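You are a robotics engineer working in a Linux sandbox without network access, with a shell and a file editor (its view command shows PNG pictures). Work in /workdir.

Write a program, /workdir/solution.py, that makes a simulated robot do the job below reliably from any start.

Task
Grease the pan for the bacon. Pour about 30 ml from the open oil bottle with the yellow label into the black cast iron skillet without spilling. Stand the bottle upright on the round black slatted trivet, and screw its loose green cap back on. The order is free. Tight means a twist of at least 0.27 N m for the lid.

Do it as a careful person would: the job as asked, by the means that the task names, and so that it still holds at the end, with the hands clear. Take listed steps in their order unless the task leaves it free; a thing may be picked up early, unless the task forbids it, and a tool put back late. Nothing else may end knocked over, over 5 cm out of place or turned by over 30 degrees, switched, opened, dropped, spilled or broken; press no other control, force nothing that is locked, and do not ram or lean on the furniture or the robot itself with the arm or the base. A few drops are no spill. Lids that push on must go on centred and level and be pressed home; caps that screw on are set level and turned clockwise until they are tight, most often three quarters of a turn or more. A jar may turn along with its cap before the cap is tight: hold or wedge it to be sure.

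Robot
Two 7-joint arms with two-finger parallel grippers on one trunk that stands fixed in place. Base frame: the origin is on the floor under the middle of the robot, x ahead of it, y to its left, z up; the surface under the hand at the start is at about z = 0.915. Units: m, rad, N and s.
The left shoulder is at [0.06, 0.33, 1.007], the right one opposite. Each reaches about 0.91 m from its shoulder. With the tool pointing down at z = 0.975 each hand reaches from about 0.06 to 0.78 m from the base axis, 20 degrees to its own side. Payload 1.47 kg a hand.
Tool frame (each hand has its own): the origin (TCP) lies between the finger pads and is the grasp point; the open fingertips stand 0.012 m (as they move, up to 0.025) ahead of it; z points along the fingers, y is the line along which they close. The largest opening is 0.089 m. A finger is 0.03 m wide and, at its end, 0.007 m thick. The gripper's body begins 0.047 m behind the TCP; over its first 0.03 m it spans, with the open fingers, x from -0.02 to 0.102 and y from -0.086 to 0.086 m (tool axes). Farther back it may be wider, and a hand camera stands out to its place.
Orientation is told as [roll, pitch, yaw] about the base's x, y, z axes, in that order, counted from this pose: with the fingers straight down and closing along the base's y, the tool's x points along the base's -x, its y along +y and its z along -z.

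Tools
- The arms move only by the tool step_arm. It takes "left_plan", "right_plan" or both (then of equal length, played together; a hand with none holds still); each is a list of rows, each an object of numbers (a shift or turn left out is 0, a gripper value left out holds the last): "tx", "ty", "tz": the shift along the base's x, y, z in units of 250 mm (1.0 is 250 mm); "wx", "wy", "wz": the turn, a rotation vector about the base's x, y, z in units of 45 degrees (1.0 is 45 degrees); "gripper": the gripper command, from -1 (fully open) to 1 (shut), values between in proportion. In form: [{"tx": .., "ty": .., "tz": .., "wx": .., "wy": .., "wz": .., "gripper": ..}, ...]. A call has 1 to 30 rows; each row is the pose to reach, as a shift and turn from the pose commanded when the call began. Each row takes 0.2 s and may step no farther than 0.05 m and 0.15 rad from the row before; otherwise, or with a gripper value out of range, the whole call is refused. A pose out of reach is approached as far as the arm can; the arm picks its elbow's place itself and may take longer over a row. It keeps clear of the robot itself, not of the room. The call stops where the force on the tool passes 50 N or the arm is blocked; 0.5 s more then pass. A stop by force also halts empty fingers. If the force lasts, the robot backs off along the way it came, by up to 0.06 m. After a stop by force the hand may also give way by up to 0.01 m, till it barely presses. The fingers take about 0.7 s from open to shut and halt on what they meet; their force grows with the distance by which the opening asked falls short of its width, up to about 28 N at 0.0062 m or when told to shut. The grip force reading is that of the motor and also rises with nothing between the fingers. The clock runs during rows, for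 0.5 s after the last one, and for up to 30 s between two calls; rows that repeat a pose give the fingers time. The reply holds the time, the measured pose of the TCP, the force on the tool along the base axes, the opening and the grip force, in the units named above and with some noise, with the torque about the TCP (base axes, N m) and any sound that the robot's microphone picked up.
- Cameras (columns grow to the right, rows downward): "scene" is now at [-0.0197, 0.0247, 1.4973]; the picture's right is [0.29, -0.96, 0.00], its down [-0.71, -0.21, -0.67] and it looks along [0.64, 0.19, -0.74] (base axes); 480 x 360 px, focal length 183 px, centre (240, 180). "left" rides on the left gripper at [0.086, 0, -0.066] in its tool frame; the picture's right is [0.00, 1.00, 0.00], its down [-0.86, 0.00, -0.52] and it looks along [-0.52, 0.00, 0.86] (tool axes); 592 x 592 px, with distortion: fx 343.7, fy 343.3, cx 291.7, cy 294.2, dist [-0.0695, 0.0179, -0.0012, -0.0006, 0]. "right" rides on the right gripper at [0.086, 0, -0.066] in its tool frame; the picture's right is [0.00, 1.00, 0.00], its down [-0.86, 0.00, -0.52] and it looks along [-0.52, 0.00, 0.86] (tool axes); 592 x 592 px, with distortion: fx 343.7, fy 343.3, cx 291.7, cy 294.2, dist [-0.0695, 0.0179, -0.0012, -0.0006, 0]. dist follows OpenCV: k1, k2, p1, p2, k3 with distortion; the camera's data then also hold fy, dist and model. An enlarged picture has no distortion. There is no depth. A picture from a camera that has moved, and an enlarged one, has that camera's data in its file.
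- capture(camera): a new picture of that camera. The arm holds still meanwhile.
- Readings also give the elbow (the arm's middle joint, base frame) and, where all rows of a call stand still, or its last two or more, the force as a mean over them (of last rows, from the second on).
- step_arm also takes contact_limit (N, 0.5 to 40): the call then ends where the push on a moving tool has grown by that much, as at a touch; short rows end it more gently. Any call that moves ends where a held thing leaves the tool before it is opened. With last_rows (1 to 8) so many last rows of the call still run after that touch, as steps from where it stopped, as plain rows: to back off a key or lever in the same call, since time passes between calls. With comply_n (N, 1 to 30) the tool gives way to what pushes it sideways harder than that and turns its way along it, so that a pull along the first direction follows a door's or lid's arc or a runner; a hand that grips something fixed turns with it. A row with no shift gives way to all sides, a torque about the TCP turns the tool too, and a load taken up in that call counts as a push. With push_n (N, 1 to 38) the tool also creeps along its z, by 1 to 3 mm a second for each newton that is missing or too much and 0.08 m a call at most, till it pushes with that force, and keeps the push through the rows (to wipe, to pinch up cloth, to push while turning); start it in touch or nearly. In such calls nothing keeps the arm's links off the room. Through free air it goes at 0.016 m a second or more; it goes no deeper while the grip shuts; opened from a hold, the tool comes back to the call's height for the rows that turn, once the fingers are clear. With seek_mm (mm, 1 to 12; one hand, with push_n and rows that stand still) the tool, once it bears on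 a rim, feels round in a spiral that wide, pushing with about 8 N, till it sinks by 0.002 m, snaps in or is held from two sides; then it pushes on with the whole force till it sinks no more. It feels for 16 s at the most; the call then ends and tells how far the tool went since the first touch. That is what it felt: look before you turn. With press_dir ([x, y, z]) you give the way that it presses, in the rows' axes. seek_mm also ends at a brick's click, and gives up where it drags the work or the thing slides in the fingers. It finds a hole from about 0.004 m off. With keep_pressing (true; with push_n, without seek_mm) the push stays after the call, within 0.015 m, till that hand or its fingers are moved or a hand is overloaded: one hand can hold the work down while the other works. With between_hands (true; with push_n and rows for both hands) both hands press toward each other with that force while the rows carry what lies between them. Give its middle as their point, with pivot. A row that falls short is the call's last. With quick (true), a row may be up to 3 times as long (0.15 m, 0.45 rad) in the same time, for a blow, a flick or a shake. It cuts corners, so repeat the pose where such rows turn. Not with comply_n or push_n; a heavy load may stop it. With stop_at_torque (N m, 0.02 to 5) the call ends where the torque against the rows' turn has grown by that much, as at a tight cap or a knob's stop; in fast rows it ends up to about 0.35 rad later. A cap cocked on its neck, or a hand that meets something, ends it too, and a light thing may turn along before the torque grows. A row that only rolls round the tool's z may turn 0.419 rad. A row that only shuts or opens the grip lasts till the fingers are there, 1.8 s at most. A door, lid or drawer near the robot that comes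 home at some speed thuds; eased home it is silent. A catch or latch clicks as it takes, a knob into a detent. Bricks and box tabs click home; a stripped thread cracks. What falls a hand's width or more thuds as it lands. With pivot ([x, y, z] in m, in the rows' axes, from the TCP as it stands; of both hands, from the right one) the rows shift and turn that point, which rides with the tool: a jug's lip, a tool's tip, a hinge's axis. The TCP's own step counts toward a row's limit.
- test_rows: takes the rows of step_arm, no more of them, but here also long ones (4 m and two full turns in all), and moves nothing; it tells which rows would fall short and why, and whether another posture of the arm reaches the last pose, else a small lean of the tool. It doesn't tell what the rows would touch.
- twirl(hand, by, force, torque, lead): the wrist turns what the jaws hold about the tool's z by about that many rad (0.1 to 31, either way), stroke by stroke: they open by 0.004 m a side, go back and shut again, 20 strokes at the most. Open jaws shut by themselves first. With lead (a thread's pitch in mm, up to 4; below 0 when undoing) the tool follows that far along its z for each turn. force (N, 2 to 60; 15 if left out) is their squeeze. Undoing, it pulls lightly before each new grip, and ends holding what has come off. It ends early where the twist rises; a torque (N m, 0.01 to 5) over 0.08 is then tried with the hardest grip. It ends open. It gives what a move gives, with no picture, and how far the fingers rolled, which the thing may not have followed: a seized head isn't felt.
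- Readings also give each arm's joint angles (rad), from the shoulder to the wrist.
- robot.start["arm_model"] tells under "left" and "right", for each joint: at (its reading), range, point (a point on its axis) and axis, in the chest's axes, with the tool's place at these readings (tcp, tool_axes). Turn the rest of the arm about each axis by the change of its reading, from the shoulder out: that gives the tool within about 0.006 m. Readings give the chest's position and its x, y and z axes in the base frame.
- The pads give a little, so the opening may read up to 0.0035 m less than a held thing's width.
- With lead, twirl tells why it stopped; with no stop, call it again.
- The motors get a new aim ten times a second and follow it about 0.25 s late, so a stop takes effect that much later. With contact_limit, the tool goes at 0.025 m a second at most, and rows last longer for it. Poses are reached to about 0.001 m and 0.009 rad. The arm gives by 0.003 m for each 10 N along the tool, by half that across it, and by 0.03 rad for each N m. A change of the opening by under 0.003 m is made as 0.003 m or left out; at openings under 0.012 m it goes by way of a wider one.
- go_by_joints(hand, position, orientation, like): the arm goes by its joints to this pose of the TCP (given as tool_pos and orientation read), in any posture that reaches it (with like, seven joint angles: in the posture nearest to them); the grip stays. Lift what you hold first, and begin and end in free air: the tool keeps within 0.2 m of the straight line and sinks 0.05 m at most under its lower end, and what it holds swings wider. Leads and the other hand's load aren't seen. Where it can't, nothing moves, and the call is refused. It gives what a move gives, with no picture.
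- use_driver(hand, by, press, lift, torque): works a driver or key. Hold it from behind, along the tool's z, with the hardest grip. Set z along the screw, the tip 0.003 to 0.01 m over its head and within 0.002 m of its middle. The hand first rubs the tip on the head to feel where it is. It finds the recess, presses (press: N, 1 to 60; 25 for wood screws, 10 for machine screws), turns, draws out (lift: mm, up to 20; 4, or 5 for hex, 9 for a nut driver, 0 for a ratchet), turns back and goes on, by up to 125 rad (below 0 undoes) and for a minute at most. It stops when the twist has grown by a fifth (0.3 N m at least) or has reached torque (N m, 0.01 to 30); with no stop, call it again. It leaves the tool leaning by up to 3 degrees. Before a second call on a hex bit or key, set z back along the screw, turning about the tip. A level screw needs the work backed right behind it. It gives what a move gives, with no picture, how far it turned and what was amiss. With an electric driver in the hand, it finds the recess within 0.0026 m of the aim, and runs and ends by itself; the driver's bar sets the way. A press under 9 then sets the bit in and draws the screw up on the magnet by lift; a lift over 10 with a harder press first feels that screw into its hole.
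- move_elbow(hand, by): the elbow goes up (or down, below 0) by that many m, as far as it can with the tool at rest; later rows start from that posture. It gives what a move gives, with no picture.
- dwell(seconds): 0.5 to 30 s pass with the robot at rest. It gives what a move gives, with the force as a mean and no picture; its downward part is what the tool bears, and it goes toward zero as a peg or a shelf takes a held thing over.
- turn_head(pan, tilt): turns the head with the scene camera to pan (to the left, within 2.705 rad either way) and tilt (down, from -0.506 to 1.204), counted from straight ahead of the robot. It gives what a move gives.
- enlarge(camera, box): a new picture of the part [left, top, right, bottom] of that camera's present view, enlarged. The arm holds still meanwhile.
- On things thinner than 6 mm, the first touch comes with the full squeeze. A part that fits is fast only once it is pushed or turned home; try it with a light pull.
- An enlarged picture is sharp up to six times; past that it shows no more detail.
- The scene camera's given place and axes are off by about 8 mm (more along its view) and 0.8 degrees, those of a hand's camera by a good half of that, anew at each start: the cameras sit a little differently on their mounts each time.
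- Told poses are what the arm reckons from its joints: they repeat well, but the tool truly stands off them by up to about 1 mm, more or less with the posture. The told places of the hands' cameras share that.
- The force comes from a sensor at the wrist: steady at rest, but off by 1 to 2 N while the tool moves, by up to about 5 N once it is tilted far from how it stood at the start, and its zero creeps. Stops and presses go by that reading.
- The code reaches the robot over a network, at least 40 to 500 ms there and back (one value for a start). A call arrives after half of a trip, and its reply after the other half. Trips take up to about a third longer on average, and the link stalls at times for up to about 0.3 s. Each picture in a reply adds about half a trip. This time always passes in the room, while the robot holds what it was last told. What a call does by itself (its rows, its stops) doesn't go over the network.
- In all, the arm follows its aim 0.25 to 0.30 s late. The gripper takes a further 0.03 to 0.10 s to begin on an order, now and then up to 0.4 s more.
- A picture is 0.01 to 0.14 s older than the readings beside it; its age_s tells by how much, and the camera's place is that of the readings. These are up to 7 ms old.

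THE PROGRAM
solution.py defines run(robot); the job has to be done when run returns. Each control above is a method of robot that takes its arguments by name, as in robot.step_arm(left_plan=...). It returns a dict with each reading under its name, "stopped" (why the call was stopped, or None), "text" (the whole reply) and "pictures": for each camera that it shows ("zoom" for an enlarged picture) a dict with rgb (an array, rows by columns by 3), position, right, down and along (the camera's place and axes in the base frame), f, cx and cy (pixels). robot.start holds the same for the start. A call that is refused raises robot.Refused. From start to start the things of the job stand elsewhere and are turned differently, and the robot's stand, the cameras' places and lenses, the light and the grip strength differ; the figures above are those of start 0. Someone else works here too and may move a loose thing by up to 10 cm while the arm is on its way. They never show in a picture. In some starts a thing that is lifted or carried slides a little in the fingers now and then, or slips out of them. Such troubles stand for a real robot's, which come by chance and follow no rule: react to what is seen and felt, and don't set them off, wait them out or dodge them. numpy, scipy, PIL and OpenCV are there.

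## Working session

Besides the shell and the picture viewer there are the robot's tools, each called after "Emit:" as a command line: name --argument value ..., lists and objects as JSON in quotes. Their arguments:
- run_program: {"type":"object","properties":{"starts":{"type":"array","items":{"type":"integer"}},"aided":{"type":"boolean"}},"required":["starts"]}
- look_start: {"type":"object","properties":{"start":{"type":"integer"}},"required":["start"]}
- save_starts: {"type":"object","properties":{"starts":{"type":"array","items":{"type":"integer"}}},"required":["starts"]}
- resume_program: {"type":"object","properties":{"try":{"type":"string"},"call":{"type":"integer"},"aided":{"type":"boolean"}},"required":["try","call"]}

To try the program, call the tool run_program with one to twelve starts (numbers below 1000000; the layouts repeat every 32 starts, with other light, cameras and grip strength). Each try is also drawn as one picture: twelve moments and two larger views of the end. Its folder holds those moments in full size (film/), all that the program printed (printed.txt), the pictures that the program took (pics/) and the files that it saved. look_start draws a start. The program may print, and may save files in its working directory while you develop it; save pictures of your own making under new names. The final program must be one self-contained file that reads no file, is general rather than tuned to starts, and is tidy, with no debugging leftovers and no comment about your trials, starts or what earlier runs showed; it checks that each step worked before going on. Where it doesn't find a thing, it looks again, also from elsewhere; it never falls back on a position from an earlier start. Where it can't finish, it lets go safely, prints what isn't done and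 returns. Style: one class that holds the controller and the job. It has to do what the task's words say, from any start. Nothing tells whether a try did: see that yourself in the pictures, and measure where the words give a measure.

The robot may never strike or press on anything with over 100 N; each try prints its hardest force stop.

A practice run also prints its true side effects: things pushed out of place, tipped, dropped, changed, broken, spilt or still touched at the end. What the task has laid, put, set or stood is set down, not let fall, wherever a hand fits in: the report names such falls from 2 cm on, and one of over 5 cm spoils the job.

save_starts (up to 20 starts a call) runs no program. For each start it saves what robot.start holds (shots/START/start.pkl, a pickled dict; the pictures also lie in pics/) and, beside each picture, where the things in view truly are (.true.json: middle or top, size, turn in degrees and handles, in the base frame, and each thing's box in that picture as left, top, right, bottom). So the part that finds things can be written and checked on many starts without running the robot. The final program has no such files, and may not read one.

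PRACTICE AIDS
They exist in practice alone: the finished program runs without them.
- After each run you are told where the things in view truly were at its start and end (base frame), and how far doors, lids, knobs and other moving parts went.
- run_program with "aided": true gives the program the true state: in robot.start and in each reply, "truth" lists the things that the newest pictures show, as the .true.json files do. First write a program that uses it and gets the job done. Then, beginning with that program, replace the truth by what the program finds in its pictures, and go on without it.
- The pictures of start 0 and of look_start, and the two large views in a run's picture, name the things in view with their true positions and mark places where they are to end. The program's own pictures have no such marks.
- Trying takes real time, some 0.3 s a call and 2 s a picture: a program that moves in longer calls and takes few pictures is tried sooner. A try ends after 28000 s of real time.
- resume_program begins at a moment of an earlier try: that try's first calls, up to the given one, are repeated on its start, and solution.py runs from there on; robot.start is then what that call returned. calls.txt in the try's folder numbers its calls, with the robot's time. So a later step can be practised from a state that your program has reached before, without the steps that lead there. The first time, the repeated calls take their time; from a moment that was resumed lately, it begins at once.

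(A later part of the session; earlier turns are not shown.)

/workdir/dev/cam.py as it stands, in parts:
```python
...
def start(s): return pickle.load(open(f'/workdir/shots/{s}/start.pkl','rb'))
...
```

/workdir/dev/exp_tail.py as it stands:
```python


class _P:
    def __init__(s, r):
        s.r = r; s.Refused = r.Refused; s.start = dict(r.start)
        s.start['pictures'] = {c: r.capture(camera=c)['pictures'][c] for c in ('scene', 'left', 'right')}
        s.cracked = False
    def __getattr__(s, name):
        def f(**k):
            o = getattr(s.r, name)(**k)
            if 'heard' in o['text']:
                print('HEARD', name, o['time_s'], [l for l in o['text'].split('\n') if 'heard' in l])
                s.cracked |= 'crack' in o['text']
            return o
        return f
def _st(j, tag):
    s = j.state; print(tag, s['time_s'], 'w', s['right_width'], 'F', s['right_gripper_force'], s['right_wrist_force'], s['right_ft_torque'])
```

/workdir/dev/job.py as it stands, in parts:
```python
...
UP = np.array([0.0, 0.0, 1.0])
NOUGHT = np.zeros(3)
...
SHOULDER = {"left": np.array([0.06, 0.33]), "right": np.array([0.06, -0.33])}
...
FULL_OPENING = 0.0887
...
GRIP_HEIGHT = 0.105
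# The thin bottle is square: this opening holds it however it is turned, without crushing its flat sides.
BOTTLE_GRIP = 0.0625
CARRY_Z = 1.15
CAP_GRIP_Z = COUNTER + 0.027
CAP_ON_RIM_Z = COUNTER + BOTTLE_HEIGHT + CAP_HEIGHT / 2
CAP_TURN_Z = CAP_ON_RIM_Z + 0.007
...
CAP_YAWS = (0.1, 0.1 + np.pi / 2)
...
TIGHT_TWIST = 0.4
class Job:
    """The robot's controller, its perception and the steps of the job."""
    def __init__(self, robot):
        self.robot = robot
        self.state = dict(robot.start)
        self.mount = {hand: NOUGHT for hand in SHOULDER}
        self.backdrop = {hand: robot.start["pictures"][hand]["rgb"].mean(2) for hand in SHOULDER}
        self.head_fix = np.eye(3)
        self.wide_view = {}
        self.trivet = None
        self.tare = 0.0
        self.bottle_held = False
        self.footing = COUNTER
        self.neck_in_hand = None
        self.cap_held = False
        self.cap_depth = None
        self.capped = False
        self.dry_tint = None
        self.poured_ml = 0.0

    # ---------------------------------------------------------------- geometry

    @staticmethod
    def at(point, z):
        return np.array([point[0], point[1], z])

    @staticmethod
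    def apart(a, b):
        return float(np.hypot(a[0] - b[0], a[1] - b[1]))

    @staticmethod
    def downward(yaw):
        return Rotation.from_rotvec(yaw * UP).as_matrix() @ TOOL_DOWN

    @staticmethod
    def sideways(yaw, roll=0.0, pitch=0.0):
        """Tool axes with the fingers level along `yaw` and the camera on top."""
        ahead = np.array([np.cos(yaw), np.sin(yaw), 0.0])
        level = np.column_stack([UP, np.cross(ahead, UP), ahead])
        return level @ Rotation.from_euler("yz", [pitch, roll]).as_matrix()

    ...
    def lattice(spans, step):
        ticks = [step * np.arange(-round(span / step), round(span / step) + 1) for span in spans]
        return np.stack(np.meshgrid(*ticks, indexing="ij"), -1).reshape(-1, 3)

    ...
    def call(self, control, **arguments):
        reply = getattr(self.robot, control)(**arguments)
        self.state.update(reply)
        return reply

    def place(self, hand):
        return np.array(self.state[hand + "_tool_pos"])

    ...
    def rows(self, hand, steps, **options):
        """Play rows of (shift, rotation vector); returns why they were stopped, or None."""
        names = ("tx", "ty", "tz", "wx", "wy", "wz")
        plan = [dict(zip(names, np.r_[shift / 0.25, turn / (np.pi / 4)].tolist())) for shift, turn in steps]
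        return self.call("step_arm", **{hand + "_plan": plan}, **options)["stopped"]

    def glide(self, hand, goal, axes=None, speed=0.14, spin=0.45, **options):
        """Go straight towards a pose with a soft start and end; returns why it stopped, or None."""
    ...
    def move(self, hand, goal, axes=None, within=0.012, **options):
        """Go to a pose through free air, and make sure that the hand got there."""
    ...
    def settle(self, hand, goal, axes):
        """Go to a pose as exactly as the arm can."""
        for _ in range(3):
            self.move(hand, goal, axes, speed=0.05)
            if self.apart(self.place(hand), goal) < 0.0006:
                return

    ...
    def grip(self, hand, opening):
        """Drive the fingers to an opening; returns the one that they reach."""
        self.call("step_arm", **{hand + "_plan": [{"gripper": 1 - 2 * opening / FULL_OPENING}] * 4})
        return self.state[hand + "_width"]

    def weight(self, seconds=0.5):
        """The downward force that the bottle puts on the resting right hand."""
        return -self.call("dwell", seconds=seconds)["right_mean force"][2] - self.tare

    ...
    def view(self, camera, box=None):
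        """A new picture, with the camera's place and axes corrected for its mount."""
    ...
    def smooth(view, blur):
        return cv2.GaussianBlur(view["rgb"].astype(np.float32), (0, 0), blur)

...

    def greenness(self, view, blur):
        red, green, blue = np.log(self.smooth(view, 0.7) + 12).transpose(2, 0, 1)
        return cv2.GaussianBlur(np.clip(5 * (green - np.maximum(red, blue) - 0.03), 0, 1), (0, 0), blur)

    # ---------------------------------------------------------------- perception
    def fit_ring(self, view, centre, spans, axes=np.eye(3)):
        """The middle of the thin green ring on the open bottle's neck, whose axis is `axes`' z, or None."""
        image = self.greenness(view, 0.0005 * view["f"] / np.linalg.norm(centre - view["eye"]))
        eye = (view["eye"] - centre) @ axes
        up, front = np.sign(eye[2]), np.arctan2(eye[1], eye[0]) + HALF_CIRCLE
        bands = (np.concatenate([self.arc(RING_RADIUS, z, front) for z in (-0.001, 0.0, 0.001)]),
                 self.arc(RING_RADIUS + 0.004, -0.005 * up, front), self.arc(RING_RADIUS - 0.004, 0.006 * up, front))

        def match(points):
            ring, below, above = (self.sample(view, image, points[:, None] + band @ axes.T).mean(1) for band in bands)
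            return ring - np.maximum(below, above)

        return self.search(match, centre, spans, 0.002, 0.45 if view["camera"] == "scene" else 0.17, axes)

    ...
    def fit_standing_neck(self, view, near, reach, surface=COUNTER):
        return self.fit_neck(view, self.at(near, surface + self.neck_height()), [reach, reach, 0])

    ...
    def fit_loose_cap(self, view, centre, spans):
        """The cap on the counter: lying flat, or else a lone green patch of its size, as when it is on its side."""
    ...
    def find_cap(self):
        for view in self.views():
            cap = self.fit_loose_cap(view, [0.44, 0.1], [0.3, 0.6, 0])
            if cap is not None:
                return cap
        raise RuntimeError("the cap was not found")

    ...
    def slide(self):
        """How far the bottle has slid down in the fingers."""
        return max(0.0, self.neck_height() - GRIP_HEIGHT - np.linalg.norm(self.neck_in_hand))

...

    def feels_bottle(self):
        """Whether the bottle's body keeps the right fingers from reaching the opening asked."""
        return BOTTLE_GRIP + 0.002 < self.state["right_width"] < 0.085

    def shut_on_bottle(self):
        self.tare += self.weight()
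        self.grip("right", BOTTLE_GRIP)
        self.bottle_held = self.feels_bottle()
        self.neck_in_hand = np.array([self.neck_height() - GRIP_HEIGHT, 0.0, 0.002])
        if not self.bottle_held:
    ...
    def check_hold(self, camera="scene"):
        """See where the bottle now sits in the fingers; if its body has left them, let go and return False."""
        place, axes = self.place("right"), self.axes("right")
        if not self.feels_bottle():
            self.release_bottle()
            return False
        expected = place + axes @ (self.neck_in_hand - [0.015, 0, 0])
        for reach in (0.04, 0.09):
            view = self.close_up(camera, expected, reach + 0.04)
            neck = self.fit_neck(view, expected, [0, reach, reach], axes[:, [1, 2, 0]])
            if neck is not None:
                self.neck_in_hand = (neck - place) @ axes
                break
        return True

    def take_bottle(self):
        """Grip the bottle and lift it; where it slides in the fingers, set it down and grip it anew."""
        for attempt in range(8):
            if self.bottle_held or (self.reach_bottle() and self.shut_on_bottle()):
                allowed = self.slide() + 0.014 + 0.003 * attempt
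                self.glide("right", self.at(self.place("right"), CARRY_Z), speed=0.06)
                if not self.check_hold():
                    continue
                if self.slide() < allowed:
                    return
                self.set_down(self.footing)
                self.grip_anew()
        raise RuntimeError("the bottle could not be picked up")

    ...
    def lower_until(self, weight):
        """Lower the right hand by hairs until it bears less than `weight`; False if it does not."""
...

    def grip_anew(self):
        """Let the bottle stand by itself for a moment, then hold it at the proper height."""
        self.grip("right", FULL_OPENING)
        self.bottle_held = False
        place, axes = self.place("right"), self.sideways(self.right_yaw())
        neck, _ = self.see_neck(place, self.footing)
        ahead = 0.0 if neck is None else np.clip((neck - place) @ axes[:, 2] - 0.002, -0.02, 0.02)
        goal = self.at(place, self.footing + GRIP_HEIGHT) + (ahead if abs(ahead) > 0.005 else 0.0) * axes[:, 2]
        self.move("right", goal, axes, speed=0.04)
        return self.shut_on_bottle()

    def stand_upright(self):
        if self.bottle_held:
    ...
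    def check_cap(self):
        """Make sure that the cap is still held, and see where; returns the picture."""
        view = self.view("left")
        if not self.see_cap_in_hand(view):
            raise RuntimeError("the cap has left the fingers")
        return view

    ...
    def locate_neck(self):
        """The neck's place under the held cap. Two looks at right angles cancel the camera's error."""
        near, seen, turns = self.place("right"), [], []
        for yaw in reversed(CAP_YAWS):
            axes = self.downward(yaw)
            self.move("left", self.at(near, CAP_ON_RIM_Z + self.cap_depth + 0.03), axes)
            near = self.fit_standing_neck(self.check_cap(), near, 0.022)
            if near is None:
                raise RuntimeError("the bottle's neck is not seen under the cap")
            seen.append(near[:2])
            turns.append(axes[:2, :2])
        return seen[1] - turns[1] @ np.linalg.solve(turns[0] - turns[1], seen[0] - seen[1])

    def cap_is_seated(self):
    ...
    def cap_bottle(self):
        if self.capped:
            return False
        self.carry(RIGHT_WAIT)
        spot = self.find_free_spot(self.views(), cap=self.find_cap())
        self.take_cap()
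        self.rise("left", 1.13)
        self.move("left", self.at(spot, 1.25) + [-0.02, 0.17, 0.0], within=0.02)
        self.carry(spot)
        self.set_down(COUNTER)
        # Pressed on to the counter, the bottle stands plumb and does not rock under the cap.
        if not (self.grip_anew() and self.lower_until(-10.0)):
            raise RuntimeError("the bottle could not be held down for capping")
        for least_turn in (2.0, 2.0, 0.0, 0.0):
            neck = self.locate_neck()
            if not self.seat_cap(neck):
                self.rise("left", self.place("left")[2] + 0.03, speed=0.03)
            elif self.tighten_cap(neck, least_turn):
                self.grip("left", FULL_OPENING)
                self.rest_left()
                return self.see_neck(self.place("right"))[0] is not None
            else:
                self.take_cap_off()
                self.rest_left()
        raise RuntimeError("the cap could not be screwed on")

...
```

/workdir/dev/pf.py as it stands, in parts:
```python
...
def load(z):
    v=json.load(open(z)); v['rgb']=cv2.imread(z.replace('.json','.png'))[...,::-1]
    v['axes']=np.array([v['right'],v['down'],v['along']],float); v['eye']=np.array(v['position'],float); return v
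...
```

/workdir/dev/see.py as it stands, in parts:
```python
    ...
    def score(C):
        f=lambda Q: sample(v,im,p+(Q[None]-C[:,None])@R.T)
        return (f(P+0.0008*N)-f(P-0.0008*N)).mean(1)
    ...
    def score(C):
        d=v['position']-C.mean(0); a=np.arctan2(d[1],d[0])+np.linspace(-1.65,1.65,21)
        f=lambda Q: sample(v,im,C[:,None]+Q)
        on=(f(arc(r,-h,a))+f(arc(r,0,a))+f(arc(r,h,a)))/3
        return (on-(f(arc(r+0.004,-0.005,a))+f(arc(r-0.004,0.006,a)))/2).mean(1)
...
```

```bash
cd /workdir; cat > dev/exp_cycle.py <<'EOF'
def truth(j):
    T = j.robot.capture(camera='left')['truth']
    b = [t for t in T if 'bottle' in t['name']][0]; l = [t for t in T if 'lid' in t['name']][0]
    return np.array(b['centre']), np.array(l['centre'])
def spiral(j):
    j.rows('left', [(-0.0025 * UP, NOUGHT)] * 2)
    z0 = j.place('left')[2]
    ang = np.sqrt(np.arange(1, 120) * 0.0005 * 4 * np.pi / 0.0012)
    path = np.r_[[NOUGHT], np.stack([np.cos(ang), np.sin(ang), 0 * ang], 1) * (ang * 0.0012 / 2 / np.pi)[:, None]]
    for k in range(0, len(path) - 3, 3):
        j.rows('left', [(path[k + i] - path[k], NOUGHT) for i in (1, 2, 3)])
        if j.place('left')[2] < z0 - 0.0012: return k // 3
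    return None
def run(robot):
    warnings.simplefilter('ignore')
    j = Job(_P(robot)); j.call('dwell', seconds=0.5)
    A = j.downward(CAP_YAWS[0]); rng = np.random.default_rng(1)
    for i in range(CYCLES):
        b, l = truth(j); depth = j.place('left')[2] - l[2]
        a = rng.uniform(0, 6.28); neck = b[:2] + 0.002 * np.array([np.cos(a), np.sin(a)])
        j.move('left', j.at(neck, CAP_ON_RIM_Z + depth + 0.008), A); j.settle('left', j.at(neck, CAP_ON_RIM_Z + depth + 0.008), A)
        w0 = j.state['right_width']; n = '-'; st = None
        if MODE == 'seek':
            st = j.glide('left', j.at(neck, CAP_ON_RIM_Z + depth - 0.02), speed=0.01, contact_limit=5)
            if j.place('left')[2] - depth > CAP_ON_RIM_Z - 0.006: st = j.rows('left', [(NOUGHT, NOUGHT)] * 3, push_n=6, seek_mm=4); n = 's'
            mid = ''
        else:
            if j.glide('left', j.at(neck, CAP_ON_RIM_Z + depth - 0.004), speed=0.01, contact_limit=5): n = spiral(j)
            if n is None:
                print(i, 'not found', truth(j)); j.glide('left', j.place('left') + 0.02 * UP); continue
            st = j.glide('left', j.at(j.place('left'), CAP_ON_RIM_Z + depth - 0.004), speed=0.01, contact_limit=5)
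            mid = 'cap at %s' % truth(j)[1]
        p = j.place('left'); j.grip('left', 0.046); b, l = truth(j)
        print(i, n, 'JOLT' if st and 'passed' in st else '', 'w %.1f>%.1f' % (1000 * w0, 1000 * j.state['right_width']), 'moved', ((p[:2] - neck) * 1000).round(1), 'bottle', b[:2], mid, 'lid', l)
        j.settle('left', j.at(l, CAP_TURN_Z), A)
        if MODE != 'seek' and i % 4 == 0:
            o = j.call('twirl', hand='left', by=10.0, force=20, torque=TIGHT_TWIST, lead=3); print('   ', o['fingers rolled'], o['stopped'], truth(j)[1])
        o = j.call('twirl', hand='left', by=-7.0, force=40, lead=-3); j.grip('left', 0.0)
        j.glide('left', j.place('left') + 0.03 * UP, speed=0.02, contact_limit=6)
EOF
(cat dev/job.py dev/exp_tail.py; echo "MODE='seek'; CYCLES=16"; cat dev/exp_cycle.py) > solution.py
```

```text
(no output)
```

Emit:
resume_program --try "047_start806006" --call 133 --aided true

```text
start 806006: the program ran to its end; ended at 1216 s after 196 calls; force stops 0; side effects: oil broken; oil is still touched; oil/cap is still touched; picture: runs/051_start806006/film.png
truly, at the start (base frame, m): sunflower oil bottle middle [0.466, 0.287, 1.051], turned -145.0 degrees; cast iron skillet middle [0.899, -0.048, 0.954], turned -1.0 degrees; trivet top [0.358, -0.326, 0.933], turned -34.0 degrees; trivet middle [0.358, -0.326, 0.924], turned -34.0 degrees; lid middle [0.36, 0.02, 0.924], turned -90.0 degrees; soap pump middle [0.584, -0.562, 1.053], slid to -0.0 (shut 0.0, open 0.014); soap spout collar middle [0.584, -0.546, 1.031], turned to 0.0 degrees (shut 0.0, open 60.0); pepper mill middle [0.4, 0.45, 1.005], turned -90.0 degrees
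truly, at the end (base frame, m): sunflower oil bottle middle [0.403, 0.1, 1.052], turned -136.0 degrees; cast iron skillet middle [0.899, -0.048, 0.954], turned -1.0 degrees; trivet top [0.358, -0.326, 0.933], turned -34.0 degrees; lid middle [0.403, 0.101, 1.223], turned 86.0 degrees; pepper mill middle [0.4, 0.45, 1.005], turned -90.0 degrees; trivet middle [0.358, -0.326, 0.924], turned -34.0 degrees
truly, parts that move: soap pump slides from 0 (shut) to 14 (open) mm: -0 at the start, -0 to -0 on the way, -0 at the end; soap spout collar turns from 0 (shut) to 60 (open) degrees: 0 at the start, 0 to 0 on the way, 0 at the end
HEARD step_arm 233.2 ['heard: crack']
0 s  w 71.3>70.4 moved [0.4 0.1] bottle [0.412 0.108]  lid [0.412 0.108 1.185]
1 s  w 70.4>70.4 moved [-1.   2.1] bottle [0.412 0.107]  lid [0.412 0.107 1.186]
2 s  w 70.4>70.4 moved [-2.9 -1. ] bottle [0.411 0.107]  lid [0.411 0.108 1.186]
3 s  w 70.4>70.4 moved [2.8 2.5] bottle [0.41  0.109]  lid [0.411 0.109 1.186]
4 s  w 70.4>70.4 moved [ 0.3 -2.3] bottle [0.409 0.107]  lid [0.409 0.107 1.186]
5 s  w 70.4>70.4 moved [ 1.2 -0.5] bottle [0.409 0.107]  lid [0.406 0.107 1.182]
6 s  w 70.4>70.4 moved [-0.4  1.1] bottle [0.409 0.106]  lid [0.409 0.106 1.186]
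7 -  w 70.4>70.4 moved [0.6 0.3] bottle [0.408 0.106]  lid [0.408 0.106 1.186]
8 -  w 70.4>70.4 moved [-0.8  0.9] bottle [0.407 0.106]  lid [0.407 0.106 1.186]
9 -  w 70.4>70.4 moved [-1.1 -0.1] bottle [0.407 0.105]  lid [0.407 0.105 1.186]
10 s  w 70.0>70.0 moved [3.8 2.1] bottle [0.405 0.104]  lid [0.405 0.104 1.186]
11 -  w 70.0>70.4 moved [-0.7  0.5] bottle [0.404 0.102]  lid [0.404 0.102 1.186]
12 s  w 70.4>70.0 moved [-0.4 -1.8] bottle [0.404 0.101]  lid [0.404 0.101 1.186]
13 s  w 70.0>70.4 moved [3.2 2. ] bottle [0.403 0.101]  lid [0.406 0.101 1.186]
14 s  w 70.0>70.4 moved [-2.  -2.3] bottle [0.403 0.101]  lid [0.403 0.101 1.186]
15 s  w 70.4>70.0 moved [ 0.2 -0.6] bottle [0.403 0.1  ]  lid [0.401 0.1   1.186]
```

```bash
cd /workdir; (cat dev/job.py dev/exp_tail.py; echo "MODE='spiral'; CYCLES=12"; cat dev/exp_cycle.py) > solution.py; ls runs | tail -2
```

```text
050_start806006
051_start806006
```

Emit:
resume_program --try "047_start806006" --call 133 --aided true

```text
start 806006: the program crashed; ended at 686 s after 274 calls; force stops 0; side effects: oil broken; oil is still touched; oil/cap is still touched; picture: runs/052_start806006/film.png
truly, at the start (base frame, m): sunflower oil bottle middle [0.466, 0.287, 1.051], turned -145.0 degrees; cast iron skillet middle [0.899, -0.048, 0.954], turned -1.0 degrees; trivet top [0.358, -0.326, 0.933], turned -34.0 degrees; trivet middle [0.358, -0.326, 0.924], turned -34.0 degrees; lid middle [0.36, 0.02, 0.924], turned -90.0 degrees; soap pump middle [0.584, -0.562, 1.053], slid to -0.0 (shut 0.0, open 0.014); soap spout collar middle [0.584, -0.546, 1.031], turned to 0.0 degrees (shut 0.0, open 60.0); pepper mill middle [0.4, 0.45, 1.005], turned -90.0 degrees
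truly, at the end (base frame, m): sunflower oil bottle middle [0.413, 0.106, 1.064], turned -145.0 degrees; cast iron skillet middle [0.899, -0.048, 0.954], turned -1.0 degrees; trivet top [0.358, -0.326, 0.933], turned -34.0 degrees; lid middle [0.412, 0.103, 1.202], turned -142.0 degrees; pepper mill middle [0.4, 0.45, 1.005], turned -90.0 degrees; trivet middle [0.358, -0.326, 0.924], turned -34.0 degrees
truly, parts that move: soap pump slides from 0 (shut) to 14 (open) mm: -0 at the start, -0 to -0 on the way, -0 at the end; soap spout collar turns from 0 (shut) to 60 (open) degrees: 0 at the start, 0 to 0 on the way, 0 at the end
0 not found (array([0.413, 0.107, 1.052]), array([0.414, 0.105, 1.194]))
HEARD step_arm 280.1 ['heard: crack']
1 4  w 71.3>70.4 moved [-1.6  0.4] bottle [0.412 0.107] cap at [0.412 0.106 1.194] lid [0.412 0.107 1.186]
2 -  w 70.4>70.4 moved [-0.7  0.3] bottle [0.411 0.107] cap at [0.406 0.109 1.197] lid [0.403 0.111 1.188]
3 not found (array([0.412, 0.105, 1.052]), array([0.413, 0.103, 1.194]))
4 1  w 70.4>70.4 moved [ 1.4 -1.1] bottle [0.411 0.105] cap at [0.409 0.106 1.194] lid [0.411 0.105 1.186]
    4.555 the twist at the wrist rose to the torque asked for [0.411 0.105 1.183]
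5 not found (array([0.411, 0.105, 1.052]), array([0.413, 0.104, 1.194]))
6 12  w 70.4>70.4 moved [-0.1  2.6] bottle [0.411 0.105] cap at [0.411 0.106 1.193] lid [0.414 0.109 1.189]
7 -  w 72.4>70.4 moved [-1.3  1.2] bottle [0.411 0.105] cap at [0.409 0.106 1.191] lid [0.414 0.106 1.19 ]
8 -  w 71.9>70.4 moved [-0.5  0.2] bottle [0.411 0.105] cap at [0.409 0.104 1.192] lid [0.414 0.106 1.19 ]
    0.0 the jaws are shut, and hold nothing [0.414 0.106 1.19 ]
9 -  w 72.4>70.4 moved [0.1 0.3] bottle [0.411 0.106] cap at [0.415 0.105 1.195] lid [0.415 0.107 1.19 ]
Traceback (most recent call last):
  File "solution.py", line 1116, in run
    j.move('left', j.at(neck, CAP_ON_RIM_Z + depth + 0.008), A); j.settle('left', j.at(neck, CAP_ON_RIM_Z + depth + 0.008), A)
                                                                 ~~~~~~~~^^^^^^^^^^^^^^^^^^^^^^^^^^^^^^^^^^^^^^^^^^^^^^^^^^^^^
  File "solution.py", line 183, in settle
    self.move(hand, goal, axes, speed=0.05)
    ~~~~~~~~~^^^^^^^^^^^^^^^^^^^^^^^^^^^^^^
  File "solution.py", line 178, in move
    raise RuntimeError(f"the {hand} hand did not get to {np.round(goal, 2)}: {stopped or 'out of reach'}")
RuntimeError: the left hand did not get to [0.41 0.1  1.22]: stopped in row 2 (left hand): the held thing left the tool; the commanded pose is now the measured one
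```

```bash
cd /workdir; python - <<'EOF'
s = open('dev/exp_cycle.py').read()
s = s.replace("""    for i in range(CYCLES):
        b, l = truth(j); depth""", """    a0 = j.place('right')
    for i in range(CYCLES):
        if i % 2 == 0:
            if i: j.lower_until(-99) if False else None
            j.grip('right', FULL_OPENING); j.glide('right', a0); j.tare += j.weight(); G = []
            for asked in np.arange(0.075, 0.062, -0.003):
                j.grip('right', asked); G.append('%.0f:%.1f/%.0f' % (asked * 1000, j.state['right_width'] * 1000, j.state['right_gripper_force']))
                if j.state['right_gripper_force'] > 13: break
            print('  grip', *G, j.lower_until(-10.0))
        b, l = truth(j); depth""")
s = s.replace("'w %.1f>%.1f' % (1000 * w0, 1000 * j.state['right_width'])", "'w %.1f>%.1f F%.0f' % (1000 * w0, 1000 * j.state['right_width'], j.state['right_gripper_force'])")
s = s.replace("if MODE != 'seek' and i % 4 == 0:", "if i % 4 == 0:")
s = s.replace("""        b, l = truth(j); depth = j.place('left')[2] - l[2]
""", """        if i == 0: j.move('left', j.at(j.place('right'), 1.24), A)
        b, l = truth(j); depth = j.place('left')[2] - l[2]
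""")
open('dev/exp_cycle2.py', 'w').write(s)
EOF
(cat dev/job.py dev/exp_tail.py; echo "MODE='seek'; CYCLES=12"; cat dev/exp_cycle2.py) > solution.py
```

```text
(no output)
```

Emit:
resume_program --try "047_start806006" --call 122 --aided true

```text
start 806006: the program ran to its end; ended at 1029 s after 230 calls; force stops 0; side effects: oil is still touched; oil/cap is still touched; picture: runs/053_start806006/film.png
truly, at the start (base frame, m): sunflower oil bottle middle [0.466, 0.287, 1.051], turned -145.0 degrees; cast iron skillet middle [0.899, -0.048, 0.954], turned -1.0 degrees; trivet top [0.358, -0.326, 0.933], turned -34.0 degrees; trivet middle [0.358, -0.326, 0.924], turned -34.0 degrees; lid middle [0.36, 0.02, 0.924], turned -90.0 degrees; soap pump middle [0.584, -0.562, 1.053], slid to -0.0 (shut 0.0, open 0.014); soap spout collar middle [0.584, -0.546, 1.031], turned to 0.0 degrees (shut 0.0, open 60.0); pepper mill middle [0.4, 0.45, 1.005], turned -90.0 degrees
truly, at the end (base frame, m): sunflower oil bottle middle [0.411, 0.104, 1.052], turned -140.0 degrees; cast iron skillet middle [0.899, -0.048, 0.954], turned -1.0 degrees; trivet top [0.358, -0.326, 0.933], turned -34.0 degrees; lid middle [0.411, 0.106, 1.223], turned -82.0 degrees; pepper mill middle [0.4, 0.45, 1.005], turned -90.0 degrees; trivet middle [0.358, -0.326, 0.924], turned -34.0 degrees
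truly, parts that move: soap pump slides from 0 (shut) to 14 (open) mm: -0 at the start, -0 to -0 on the way, -0 at the end; soap spout collar turns from 0 (shut) to 60 (open) degrees: 0 at the start, 0 to 0 on the way, 0 at the end; disposer button slides from 0 (shut) to 6 (open) mm: -0 at the start, -0 to -0 on the way, -0 at the end
  grip 75:76.3/4 72:74.8/9 69:73.3/13 66:72.4/16 True
0 s  w 72.8>72.4 F16 moved [ 0.1 -0.3] bottle [0.412 0.108]  lid [0.412 0.108 1.186]
    4.224 the twist at the wrist rose to the torque asked for [0.412 0.107 1.183]
1 -  w 72.4>72.4 F16 moved [-0.1  0.6] bottle [0.412 0.106]  lid [0.412 0.106 1.186]
  grip 75:76.8/5 72:74.8/9 69:73.7/13 66:72.4/16 True
2 -  w 72.4>72.4 F16 moved [ 0.9 -0.2] bottle [0.411 0.107]  lid [0.412 0.109 1.186]
3 s  w 72.4>72.4 F16 moved [1.1 1. ] bottle [0.411 0.106]  lid [0.411 0.106 1.186]
  grip 75:76.3/4 72:75.2/8 69:73.7/12 66:72.4/17 True
4 -  w 72.4>72.4 F16 moved [ 0.3 -1.1] bottle [0.411 0.106]  lid [0.412 0.106 1.186]
    4.538 the twist at the wrist rose to the torque asked for [0.412 0.106 1.183]
5 s  w 72.4>72.4 F17 moved [ 1.8 -0.3] bottle [0.411 0.106]  lid [0.411 0.106 1.186]
  grip 75:76.8/4 72:74.8/8 69:73.3/13 66:72.4/16 True
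6 s  w 72.8>72.4 F16 moved [2.1 3.3] bottle [0.411 0.106]  lid [0.411 0.106 1.186]
7 -  w 72.4>72.4 F16 moved [-0.  -0.2] bottle [0.41  0.106]  lid [0.41  0.106 1.186]
  grip 75:76.3/4 72:75.2/7 69:73.7/12 66:72.4/15 True
8 s  w 72.8>72.4 F16 moved [-0.1  0.1] bottle [0.411 0.106]  lid [0.411 0.106 1.186]
    4.538 the twist at the wrist rose to the torque asked for [0.412 0.106 1.183]
9 -  w 72.4>72.4 F16 moved [-1.   0.1] bottle [0.413 0.105]  lid [0.413 0.105 1.186]
  grip 75:77.2/4 72:75.2/8 69:73.7/13 66:72.4/17 True
10 s  w 72.4>72.4 F16 moved [2.5 3. ] bottle [0.411 0.105]  lid [0.411 0.105 1.186]
11 -  w 72.4>72.4 F16 moved [0.5 0.6] bottle [0.411 0.105]  lid [0.411 0.105 1.186]
```

```bash
cd /workdir; cat dev/job.py dev/exp_tail.py > solution.py; cat >> solution.py <<'EOF'
def run(robot):
    warnings.simplefilter('ignore')
    j = Job(_P(robot)); j.call('dwell', seconds=0.5); a0 = j.place('right')
    for asked in (0.074, 0.072, 0.069, 0.066, 0.065, 0.064):
        j.grip('right', FULL_OPENING); j.glide('right', a0); j.tare += j.weight()
        j.grip('right', asked); w, F = j.state['right_width'], j.state['right_gripper_force']
        j.glide('right', a0 + 0.008 * UP, speed=0.02); lift = [round(j.weight(t), 1) for t in (0.5, 10, 0.5)]
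        j.glide('right', a0, speed=0.02); P = []
        for k in range(8):
            j.rows('right', [(-0.0015 * UP, NOUGHT)] * 2); P.append(round(-j.weight()))
        print(asked, 'w', w, 'F', F, 'lifted', lift, 'pressed', P, j.state['right_width'], j.state['right_gripper_force'])
EOF
python - <<'EOF'
import pickle, glob, numpy as np
out=[]
for d in sorted(glob.glob('/workdir/runs/0[234][0-9]_start*')):
    fs = sorted(glob.glob(d + '/v[0-9]*.pkl'))
    if not fs or int(d[14:17]) < 27: continue
    S=[pickle.load(open(f,'rb'))['st'] for f in fs]
    for a,b in zip(S,S[1:]):
        if 0.064<a['right_width']<0.085 and 0.064<b['right_width']<0.085: out.append((round(1000*(a['right_width']-b['right_width']),1), d[14:], a['time_s'], b['time_s'], a['right_width']))
out.sort(reverse=True); print(len(out)); print(out[:14])
EOF
```

```text
2004
[(4.3, '040_start18', 303.2, 311.6, 0.0716), (4.0, '046_start116', 267.2, 272.3, 0.0767), (3.2, '029_start18', 289.1, 364.9, 0.0705), (3.0, '033_start3202', 259.5, 309.8, 0.077), (2.6, '037_start18', 254.5, 281.1, 0.0713), (2.3, '029_start18', 157.9, 177.7, 0.0751), (2.2, '033_start3202', 314.7, 321.9, 0.074), (2.0, '040_start30', 131.4, 153.2, 0.07), (1.9, '046_start12', 212.4, 219.3, 0.0729), (1.8, '037_start18', 241.0, 254.5, 0.0731), (1.8, '028_start3', 351.8, 370.8, 0.071), (1.7, '046_start18', 639.1, 651.8, 0.0696), (1.7, '046_start18', 292.5, 300.7, 0.0725), (1.6, '046_start12', 295.8, 301.9, 0.071)]
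```

Emit:
resume_program --try "047_start806006" --call 122 --aided true

```text
start 806006: the program ran to its end; ended at 431 s after 154 calls; force stops 0; side effects: oil/cap is still touched; picture: runs/054_start806006/film.png
truly, at the start (base frame, m): sunflower oil bottle middle [0.466, 0.287, 1.051], turned -145.0 degrees; cast iron skillet middle [0.899, -0.048, 0.954], turned -1.0 degrees; trivet top [0.358, -0.326, 0.933], turned -34.0 degrees; trivet middle [0.358, -0.326, 0.924], turned -34.0 degrees; lid middle [0.36, 0.02, 0.924], turned -90.0 degrees; soap pump middle [0.584, -0.562, 1.053], slid to -0.0 (shut 0.0, open 0.014); soap spout collar middle [0.584, -0.546, 1.031], turned to 0.0 degrees (shut 0.0, open 60.0); pepper mill middle [0.4, 0.45, 1.005], turned -90.0 degrees
truly, at the end (base frame, m): sunflower oil bottle middle [0.418, 0.144, 1.051], turned -146.0 degrees; cast iron skillet middle [0.899, -0.048, 0.954], turned -1.0 degrees; trivet top [0.358, -0.326, 0.933], turned -34.0 degrees; lid middle [0.39, 0.269, 1.236], turned -87.0 degrees; pepper mill middle [0.4, 0.45, 1.005], turned -90.0 degrees; trivet middle [0.358, -0.326, 0.924], turned -34.0 degrees
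truly, parts that move: soap pump slides from 0 (shut) to 14 (open) mm: -0 at the start, -0 to -0 on the way, -0 at the end; soap spout collar turns from 0 (shut) to 60 (open) degrees: 0 at the start, 0 to 0 on the way, 0 at the end
0.074 w 0.0759 F 5.8 lifted [6.6, 6.3, 6.2] pressed [6, 7, 7, 7, 8, 8, 8, 7] 0.0759 5.7
0.072 w 0.0748 F 8.2 lifted [8.2, 8.1, 8.1] pressed [5, 7, 10, 10, 10, 10, 10, 10] 0.0748 8.1
0.069 w 0.0689 F 0.1 lifted [0.2, 0.2, 0.2] pressed [0, 0, 0, 0, 0, 0, 0, 0] 0.0689 0.1
0.066 w 0.0656 F 0.1 lifted [0.0, 0.0, -0.0] pressed [0, 0, 0, 0, 0, 0, 0, 0] 0.0656 0.0
0.065 w 0.0649 F 0.4 lifted [0.0, 0.1, 0.1] pressed [0, 0, 0, 0, 0, 0, 0, 0] 0.0649 0.1
0.064 w 0.0649 F 0.5 lifted [0.0, 0.1, 0.1] pressed [0, 0, 0, 0, 0, 0, 0, 0] 0.0649 0.1
```

```bash
cd /workdir; cp dev/job.py solution.py; cat runs/047_start800000/pics/169_left.json | tr -d ' \n' | cut -c1-500; echo; cat > dev/ring_eval.py <<'EOF'
import sys, glob, json, cv2, numpy as np, importlib.util
from multiprocessing import Pool
spec = importlib.util.spec_from_file_location('job', '/workdir/dev/job.py'); M = importlib.util.module_from_spec(spec); spec.loader.exec_module(M)
def load(f):
    v = json.load(open(f[:-3] + 'json')); v['rgb'] = cv2.imread(f)[..., ::-1]
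    v['axes'] = np.array([v['right'], v['down'], v['along']], float); v['eye'] = np.array(v['position'], float); v['camera'] = 'left'
    return v
def white(rgb):
    c = rgb.reshape(-1, 3).astype(np.float32); c = c[c.max(1) < 250]
    w = np.median(c[c.mean(1) >= np.percentile(c.mean(1), 75)], 0); return w / w.mean()
def G(kind, w):
    def g(self, view, blur):
        im = self.smooth(view, 0.7) / (w if kind != 'old' else 1)
        r, gr, b = np.log(im + 12).transpose(2, 0, 1)
        x = {'old': 5 * (gr - np.maximum(r, b) - 0.03), 'wb': 5 * (gr - np.maximum(r, b) - 0.03), 'wb8': 8 * (gr - np.maximum(r, b) - 0.015), 'wb12': 12 * (gr - np.maximum(r, b) - 0.015)}[kind]
        return cv2.GaussianBlur(np.clip(x, 0, 1).astype(np.float32), (0, 0), blur)
    return g
def one(d):
    L = sorted(glob.glob(d + '/pics/*_left.png')); w0 = white(cv2.imread(L[0])[..., ::-1]); out = []
    for f in L:
        v = json.load(open(f[:-3] + 'json')); p = np.array(v['position']); a = np.array(v['along'])
        if not (1.298 < p[2] < 1.325 and a[2] < -0.8 and np.hypot(p[0] - 0.4, p[1] - 0.07) < 0.16): continue
        v = load(f); h = a[:2] / np.linalg.norm(a[:2]); near = p[:2] + 0.086 * h; row = {}
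        for kind in ('old', 'wb', 'wb8', 'wb12'):
            j = M.Job.__new__(M.Job); j.greenness = G(kind, w0).__get__(j); S = []
            def search(score, centre, spans, step, least, axes=np.eye(3)):
                q = M.Job.search(j, score, centre, spans, step, -9, axes); P = centre + j.lattice(spans, 0.002); s = score(P)
                S.extend([float(score(q[None])[0]), float(s[np.linalg.norm(P - q, axis=1) > 0.008].max())]); return q
            j.search = search
            q = j.fit_ring(v, j.at(near, M.COUNTER + M.RING_HEIGHT), [0.022, 0.022, 0]); row[kind] = (q, *S)
        out.append((d[14:], f[-12:-9], abs(h[1]) > 0.7, w0, row))
    return out
if __name__ == '__main__':
    D = [d for n in ('028', '029', '030', '031', '033', '034', '035', '036', '046', '047') for d in sorted(glob.glob('/workdir/runs/%s_*' % n))]
    R = sum(Pool(8).map(one, D), []); import pickle; pickle.dump(R, open('/workdir/dev/ring_eval.pkl', 'wb'))
    for first in (True, False):
        X = [r for r in R if r[2] == first]; print('look', 1 if first else 2, len(X))
        for k in X[0][4]:
            s = np.array([r[4][k][1:] for r in X]); print(' ', k, 'score', np.percentile(s[:, 0], [0, 2, 10, 50]).round(2), 'false', np.percentile(s[:, 1], [50, 100]).round(2), 'shift mm', (1000 * np.percentile([np.linalg.norm(r[4][k][0] - r[4]['old'][0]) for r in X], [50, 90, 100])).round(1))
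    for r in sorted(R, key=lambda r: r[4]['old'][1])[:6]: print(r[0], r[1], r[3].round(3), {k: round(v[1], 2) for k, v in r[4].items()})
EOF
timeout 560 python dev/ring_eval.py
```

```text
{"position":[0.4237,0.0251,1.3121],"right":[-0.9953,-0.097,-0.0011],"down":[-0.0837,0.8534,0.5145],"along":[-0.049,0.5122,-0.8575],"f":343.7,"cx":291.7,"cy":294.2,"fy":343.3,"dist":[-0.0695,0.0179,-0.0012,-0.0006,0],"model":"radial","age_s":0.05}

look 1 103
  old score [0.13 0.23 0.31 0.4 ] false [0.03 0.08] shift mm [0. 0. 0.]
  wb score [0.18 0.24 0.31 0.41] false [0.03 0.08] shift mm [0.1 0.3 0.4]
  wb8 score [0.33 0.36 0.42 0.54] false [0.04 0.11] shift mm [0.1 0.3 1.4]
  wb12 score [0.4  0.42 0.48 0.59] false [0.04 0.13] shift mm [0.2 0.4 1.4]
look 2 111
  old score [0.46 0.53 0.6  0.72] false [0.05 0.08] shift mm [0. 0. 0.]
  wb score [0.46 0.54 0.62 0.7 ] false [0.05 0.08] shift mm [0.  0.1 0.2]
  wb8 score [0.59 0.67 0.78 0.84] false [0.06 0.12] shift mm [0.2 0.3 0.5]
  wb12 score [0.64 0.72 0.83 0.88] false [0.07 0.16] shift mm [0.3 0.4 0.5]
047_start800000 287 [0.945 1.011 1.044] {'old': 0.13, 'wb': 0.18, 'wb8': 0.34, 'wb12': 0.42}
047_start800000 169 [0.945 1.011 1.044] {'old': 0.16, 'wb': 0.21, 'wb8': 0.33, 'wb12': 0.4}
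031_start9606 132 [1.014 0.998 0.988] {'old': 0.23, 'wb': 0.24, 'wb8': 0.36, 'wb12': 0.41}
047_start806006 153 [1.05 1.   0.95] {'old': 0.24, 'wb': 0.31, 'wb8': 0.42, 'wb12': 0.46}
047_start807007 152 [1.045 1.014 0.941] {'old': 0.24, 'wb': 0.32, 'wb8': 0.51, 'wb12': 0.59}
036_start608022 148 [0.97  1.008 1.022] {'old': 0.25, 'wb': 0.27, 'wb8': 0.38, 'wb12': 0.44}
```

```bash
cd /workdir; cp dev/job_v9.py dev/job.py; python - <<'EOF'
s = open('dev/job.py').read()
def rep(old, new):
    global s
    assert s.count(old) == 1, (s.count(old), old)
    s = s.replace(old, new)
rep('''# The thin bottle is square: this opening holds it however it is turned, without crushing its flat sides.
BOTTLE_GRIP = 0.0625
''', '''# The bottle is thin and square. CARRY_GRIP still holds it if it turns from its corners on to its flat sides.
BOTTLE_GRIPS = (0.0753, 0.0721, 0.0689, 0.0657, 0.0625)
CARRY_GRIP = BOTTLE_GRIPS[3]
GENTLE_SQUEEZE = 13.5
''')
rep('''        self.head_fix = np.eye(3)
''', '''        self.cast = {camera: self.colour_cast(view["rgb"]) for camera, view in robot.start["pictures"].items()}
        self.opening = {hand: FULL_OPENING for hand in SHOULDER}
        self.head_fix = np.eye(3)
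''')
rep('''        self.call("step_arm", **{hand + "_plan": [{"gripper": 1 - 2 * opening / FULL_OPENING}] * 4})
''', '''        self.call("step_arm", **{hand + "_plan": [{"gripper": 1 - 2 * opening / FULL_OPENING}] * 4})
        self.opening[hand] = opening
''')
rep('''    def greenness(self, view, blur):
        red, green, blue = np.log(self.smooth(view, 0.7) + 12).transpose(2, 0, 1)
        return cv2.GaussianBlur(np.clip(5 * (green - np.maximum(red, blue) - 0.03), 0, 1), (0, 0), blur)
''', '''    @staticmethod
    def colour_cast(rgb):
        """A camera's gain for each colour, from the bright part of a picture of the white counter."""
        colours = rgb[rgb.max(2) < 250].astype(np.float32)
        white = np.median(colours[colours.mean(1) >= np.percentile(colours.mean(1), 75)], axis=0)
        return white / white.mean()

    def greenness(self, view, blur, gain=5):
        red, green, blue = np.log(self.smooth(view, 0.7) / self.cast[view["camera"]] + 12).transpose(2, 0, 1)
        return cv2.GaussianBlur(np.clip(gain * (green - np.maximum(red, blue)) - 0.15, 0, 1), (0, 0), blur)
''')
rep('''        image = self.greenness(view, 0.0005 * view["f"] / np.linalg.norm(centre - view["eye"]))
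''', '''        gain, least = (5, 0.45) if view["camera"] == "scene" else (9, 0.2)
        image = self.greenness(view, 0.0005 * view["f"] / np.linalg.norm(centre - view["eye"]), gain)
''')
rep('''0.002, 0.45 if view["camera"] == "scene" else 0.17, axes)''', '''0.002, least, axes)''')
rep('''            cap = self.fit_loose_cap(view, [0.44, 0.1], [0.3, 0.6, 0])
''', '''            cap = self.fit_loose_cap(view, [0.44, 0.22], [0.3, 0.72, 0])
''')
rep('''    def feels_bottle(self):
        """Whether the bottle's body keeps the right fingers from reaching the opening asked."""
        return BOTTLE_GRIP + 0.002 < self.state["right_width"] < 0.085

    def shut_on_bottle(self):
        self.tare += self.weight()
        self.grip("right", BOTTLE_GRIP)
        self.bottle_held = self.feels_bottle()
''', '''    def squeeze_bottle(self, widest=CARRY_GRIP):
        """Close the right fingers by steps, to `widest` and then till they press gently; True if they hold it."""
        for opening in BOTTLE_GRIPS:
            if opening < self.opening["right"]:
                if opening >= widest or self.state["right_gripper_force"] < GENTLE_SQUEEZE:
                    self.grip("right", opening)
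        return self.opening["right"] + 0.002 < self.state["right_width"] < 0.085

    def shut_on_bottle(self, widest=CARRY_GRIP):
        self.tare += self.weight()
        self.bottle_held = self.squeeze_bottle(widest)
''')
rep('''        if not self.feels_bottle():
''', '''        if not self.squeeze_bottle():
''')
rep('''                allowed = self.slide() + 0.014 + 0.003 * attempt
''', '''                allowed = self.slide() + 0.014 + 0.003 * attempt
                self.squeeze_bottle()
''')
rep('''    def grip_anew(self):
''', '''    def grip_anew(self, widest=CARRY_GRIP):
''')
rep('''        return self.shut_on_bottle()

''', '''        return self.shut_on_bottle(widest)

''')
rep('''        # Pressed on to the counter, the bottle stands plumb and does not rock under the cap.
        if not (self.grip_anew() and self.lower_until(-10.0)):
''', '''        # Held gently and pressed on to the counter, the bottle stands plumb and does not rock under the cap.
        if not (self.grip_anew(BOTTLE_GRIPS[0]) and self.lower_until(-10.0)):
''')
rep('''        """The neck's place under the held cap. Two looks at right angles cancel the camera's error."""
        near, seen, turns = self.place("right"), [], []
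        for yaw in reversed(CAP_YAWS):
            axes = self.downward(yaw)
            self.move("left", self.at(near, CAP_ON_RIM_Z + self.cap_depth + 0.03), axes)
            near = self.fit_standing_neck(self.check_cap(), near, 0.022)
            if near is None:
                raise RuntimeError("the bottle's neck is not seen under the cap")
            seen.append(near[:2])
            turns.append(axes[:2, :2])
        return seen[1] - turns[1] @ np.linalg.solve(turns[0] - turns[1], seen[0] - seen[1])
''', '''        """The neck's place under the held cap. Two looks from different sides cancel the camera's error."""
        near, seen, turns = self.place("right"), [], []
        for yaw in (CAP_YAWS[1], CAP_YAWS[0], 0.9, 2.5):
            axes = self.downward(yaw)
            self.move("left", self.at(near, CAP_ON_RIM_Z + self.cap_depth + 0.03), axes)
            neck = self.fit_standing_neck(self.check_cap(), near, 0.022)
            if neck is not None:
                near, seen, turns = neck, seen + [neck[:2]], turns + [axes[:2, :2]]
            if len(seen) == 2:
                return seen[1] - turns[1] @ np.linalg.solve(turns[0] - turns[1], seen[0] - seen[1])
        raise RuntimeError("the bottle's neck is not seen under the cap")
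''')
open('dev/job.py', 'w').write(s)
EOF
awk 'length>120' dev/job.py; cp dev/job.py dev/job_v10.py; cp dev/job.py solution.py
cat > dev/green_eval.py <<'EOF'
import sys, glob, json, cv2, numpy as np, importlib.util
from multiprocessing import Pool
def mod(p):
    spec = importlib.util.spec_from_file_location('j', p); M = importlib.util.module_from_spec(spec); spec.loader.exec_module(M); return M
OLD, NEW = mod('/workdir/dev/job_v9.py'), mod('/workdir/dev/job.py')
def load(f, cam):
    v = json.load(open(f[:-3] + 'json')); v['rgb'] = np.ascontiguousarray(cv2.imread(f)[..., ::-1])
    v['axes'] = np.array([v['right'], v['down'], v['along']], float); v['eye'] = np.array(v['position'], float); v['camera'] = cam
    return v
def one(d):
    cv2.setNumThreads(1)
    class R: start = {'pictures': {c: load(d + '/pics/000_%s.png' % c, c) for c in ('scene', 'left', 'right')}}
    J = [M.Job(R) for M in (OLD, NEW)]; out = []
    for j in J:
        j.S = []
        def search(score, centre, spans, step, least, axes=np.eye(3), j=j):
            q = type(j).search(j, score, centre, spans, step, -9, axes); v = float(score(q[None])[0]); j.S.append(v); return q if v > least else None
        j.search = search
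    sc = sorted(glob.glob(d + '/pics/*_scene.png'))
    for f in sc[1:3] + sc[6:9:2] + sc[-1:]:
        v = load(f, 'scene'); r = []
        for j, (c, s) in zip(J, (([0.44, 0.1], [0.3, 0.6, 0]), ([0.44, 0.22], [0.3, 0.72, 0]))):
            j.S.clear(); r.append((j.fit_loose_cap(v, c, s), list(j.S)))
        out.append(('cap', d[14:], f[-13:-10], r))
    for f in sorted(glob.glob(d + '/pics/*_zoom.png'))[:3]:
        v = load(f, 'scene'); h, w = v['rgb'].shape[:2]
        ray = np.array([(w / 2 - v['cx']) / v['f'], (h / 2 - v['cy']) / v['f'], 1]) @ v['axes']; near = v['eye'] + ray * (1.1695 - v['eye'][2]) / ray[2]; r = []
        for j in J:
            j.S.clear(); r.append((j.fit_ring(v, near, [0.04, 0.04, 0]), list(j.S)))
        out.append(('ring', d[14:], f[-12:-9], r))
    return out + [('cast', d[14:], '', J[1].cast)]
if __name__ == '__main__':
    D = [d for n in ('030', '031', '034', '035', '036', '047') for d in sorted(glob.glob('/workdir/runs/%s_*' % n))]
    R = sum(Pool(8).map(one, D), [])
    C = np.array([c for r in R if r[0] == 'cast' for c in r[3].values()]); print('cast range', C.min(0), C.max(0))
    for kind in ('cap', 'ring'):
        X = [r for r in R if r[0] == kind]; print(kind, len(X))
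        for i in (0, 1):
            f = [r[3][i][1][0] for r in X if r[3][i][0] is not None]; n = [max(r[3][i][1]) for r in X if r[3][i][0] is None]
            print('  found', len(f), np.percentile(f, [0, 2, 10, 50]).round(2), 'not', len(n), np.percentile(n, [50, 90, 100]).round(2))
        for r in X:
            a, b = r[3][0][0], r[3][1][0]
            if (a is None) != (b is None) or (a is not None and np.linalg.norm(a - b) > 0.005): print('  differs', r[1], r[2], [(None if p is None else p.round(3).tolist(), np.round(s, 2).tolist()) for p, s in r[3]])
EOF
timeout 570 python dev/green_eval.py | cut -c1-200 | head -40
```

```text
cast range [0.904936  0.990566  0.7714286] [1.2311689 1.032787  1.0749543]
cap 340
  found 224 [0.22 0.53 0.81 0.94] not 116 [0.27 0.46 0.51]
  found 223 [0.21 0.55 0.88 0.95] not 117 [0.26 0.45 0.52]
  differs 036_start512017 038 [([0.707, 0.598, 0.924], [0.53]), (None, [0.39, 0.25])]
ring 204
  found 139 [0.66 0.7  0.78 0.91] not 65 [0.01 0.03 0.09]
  found 139 [0.69 0.72 0.8  0.91] not 65 [0.   0.02 0.09]
```

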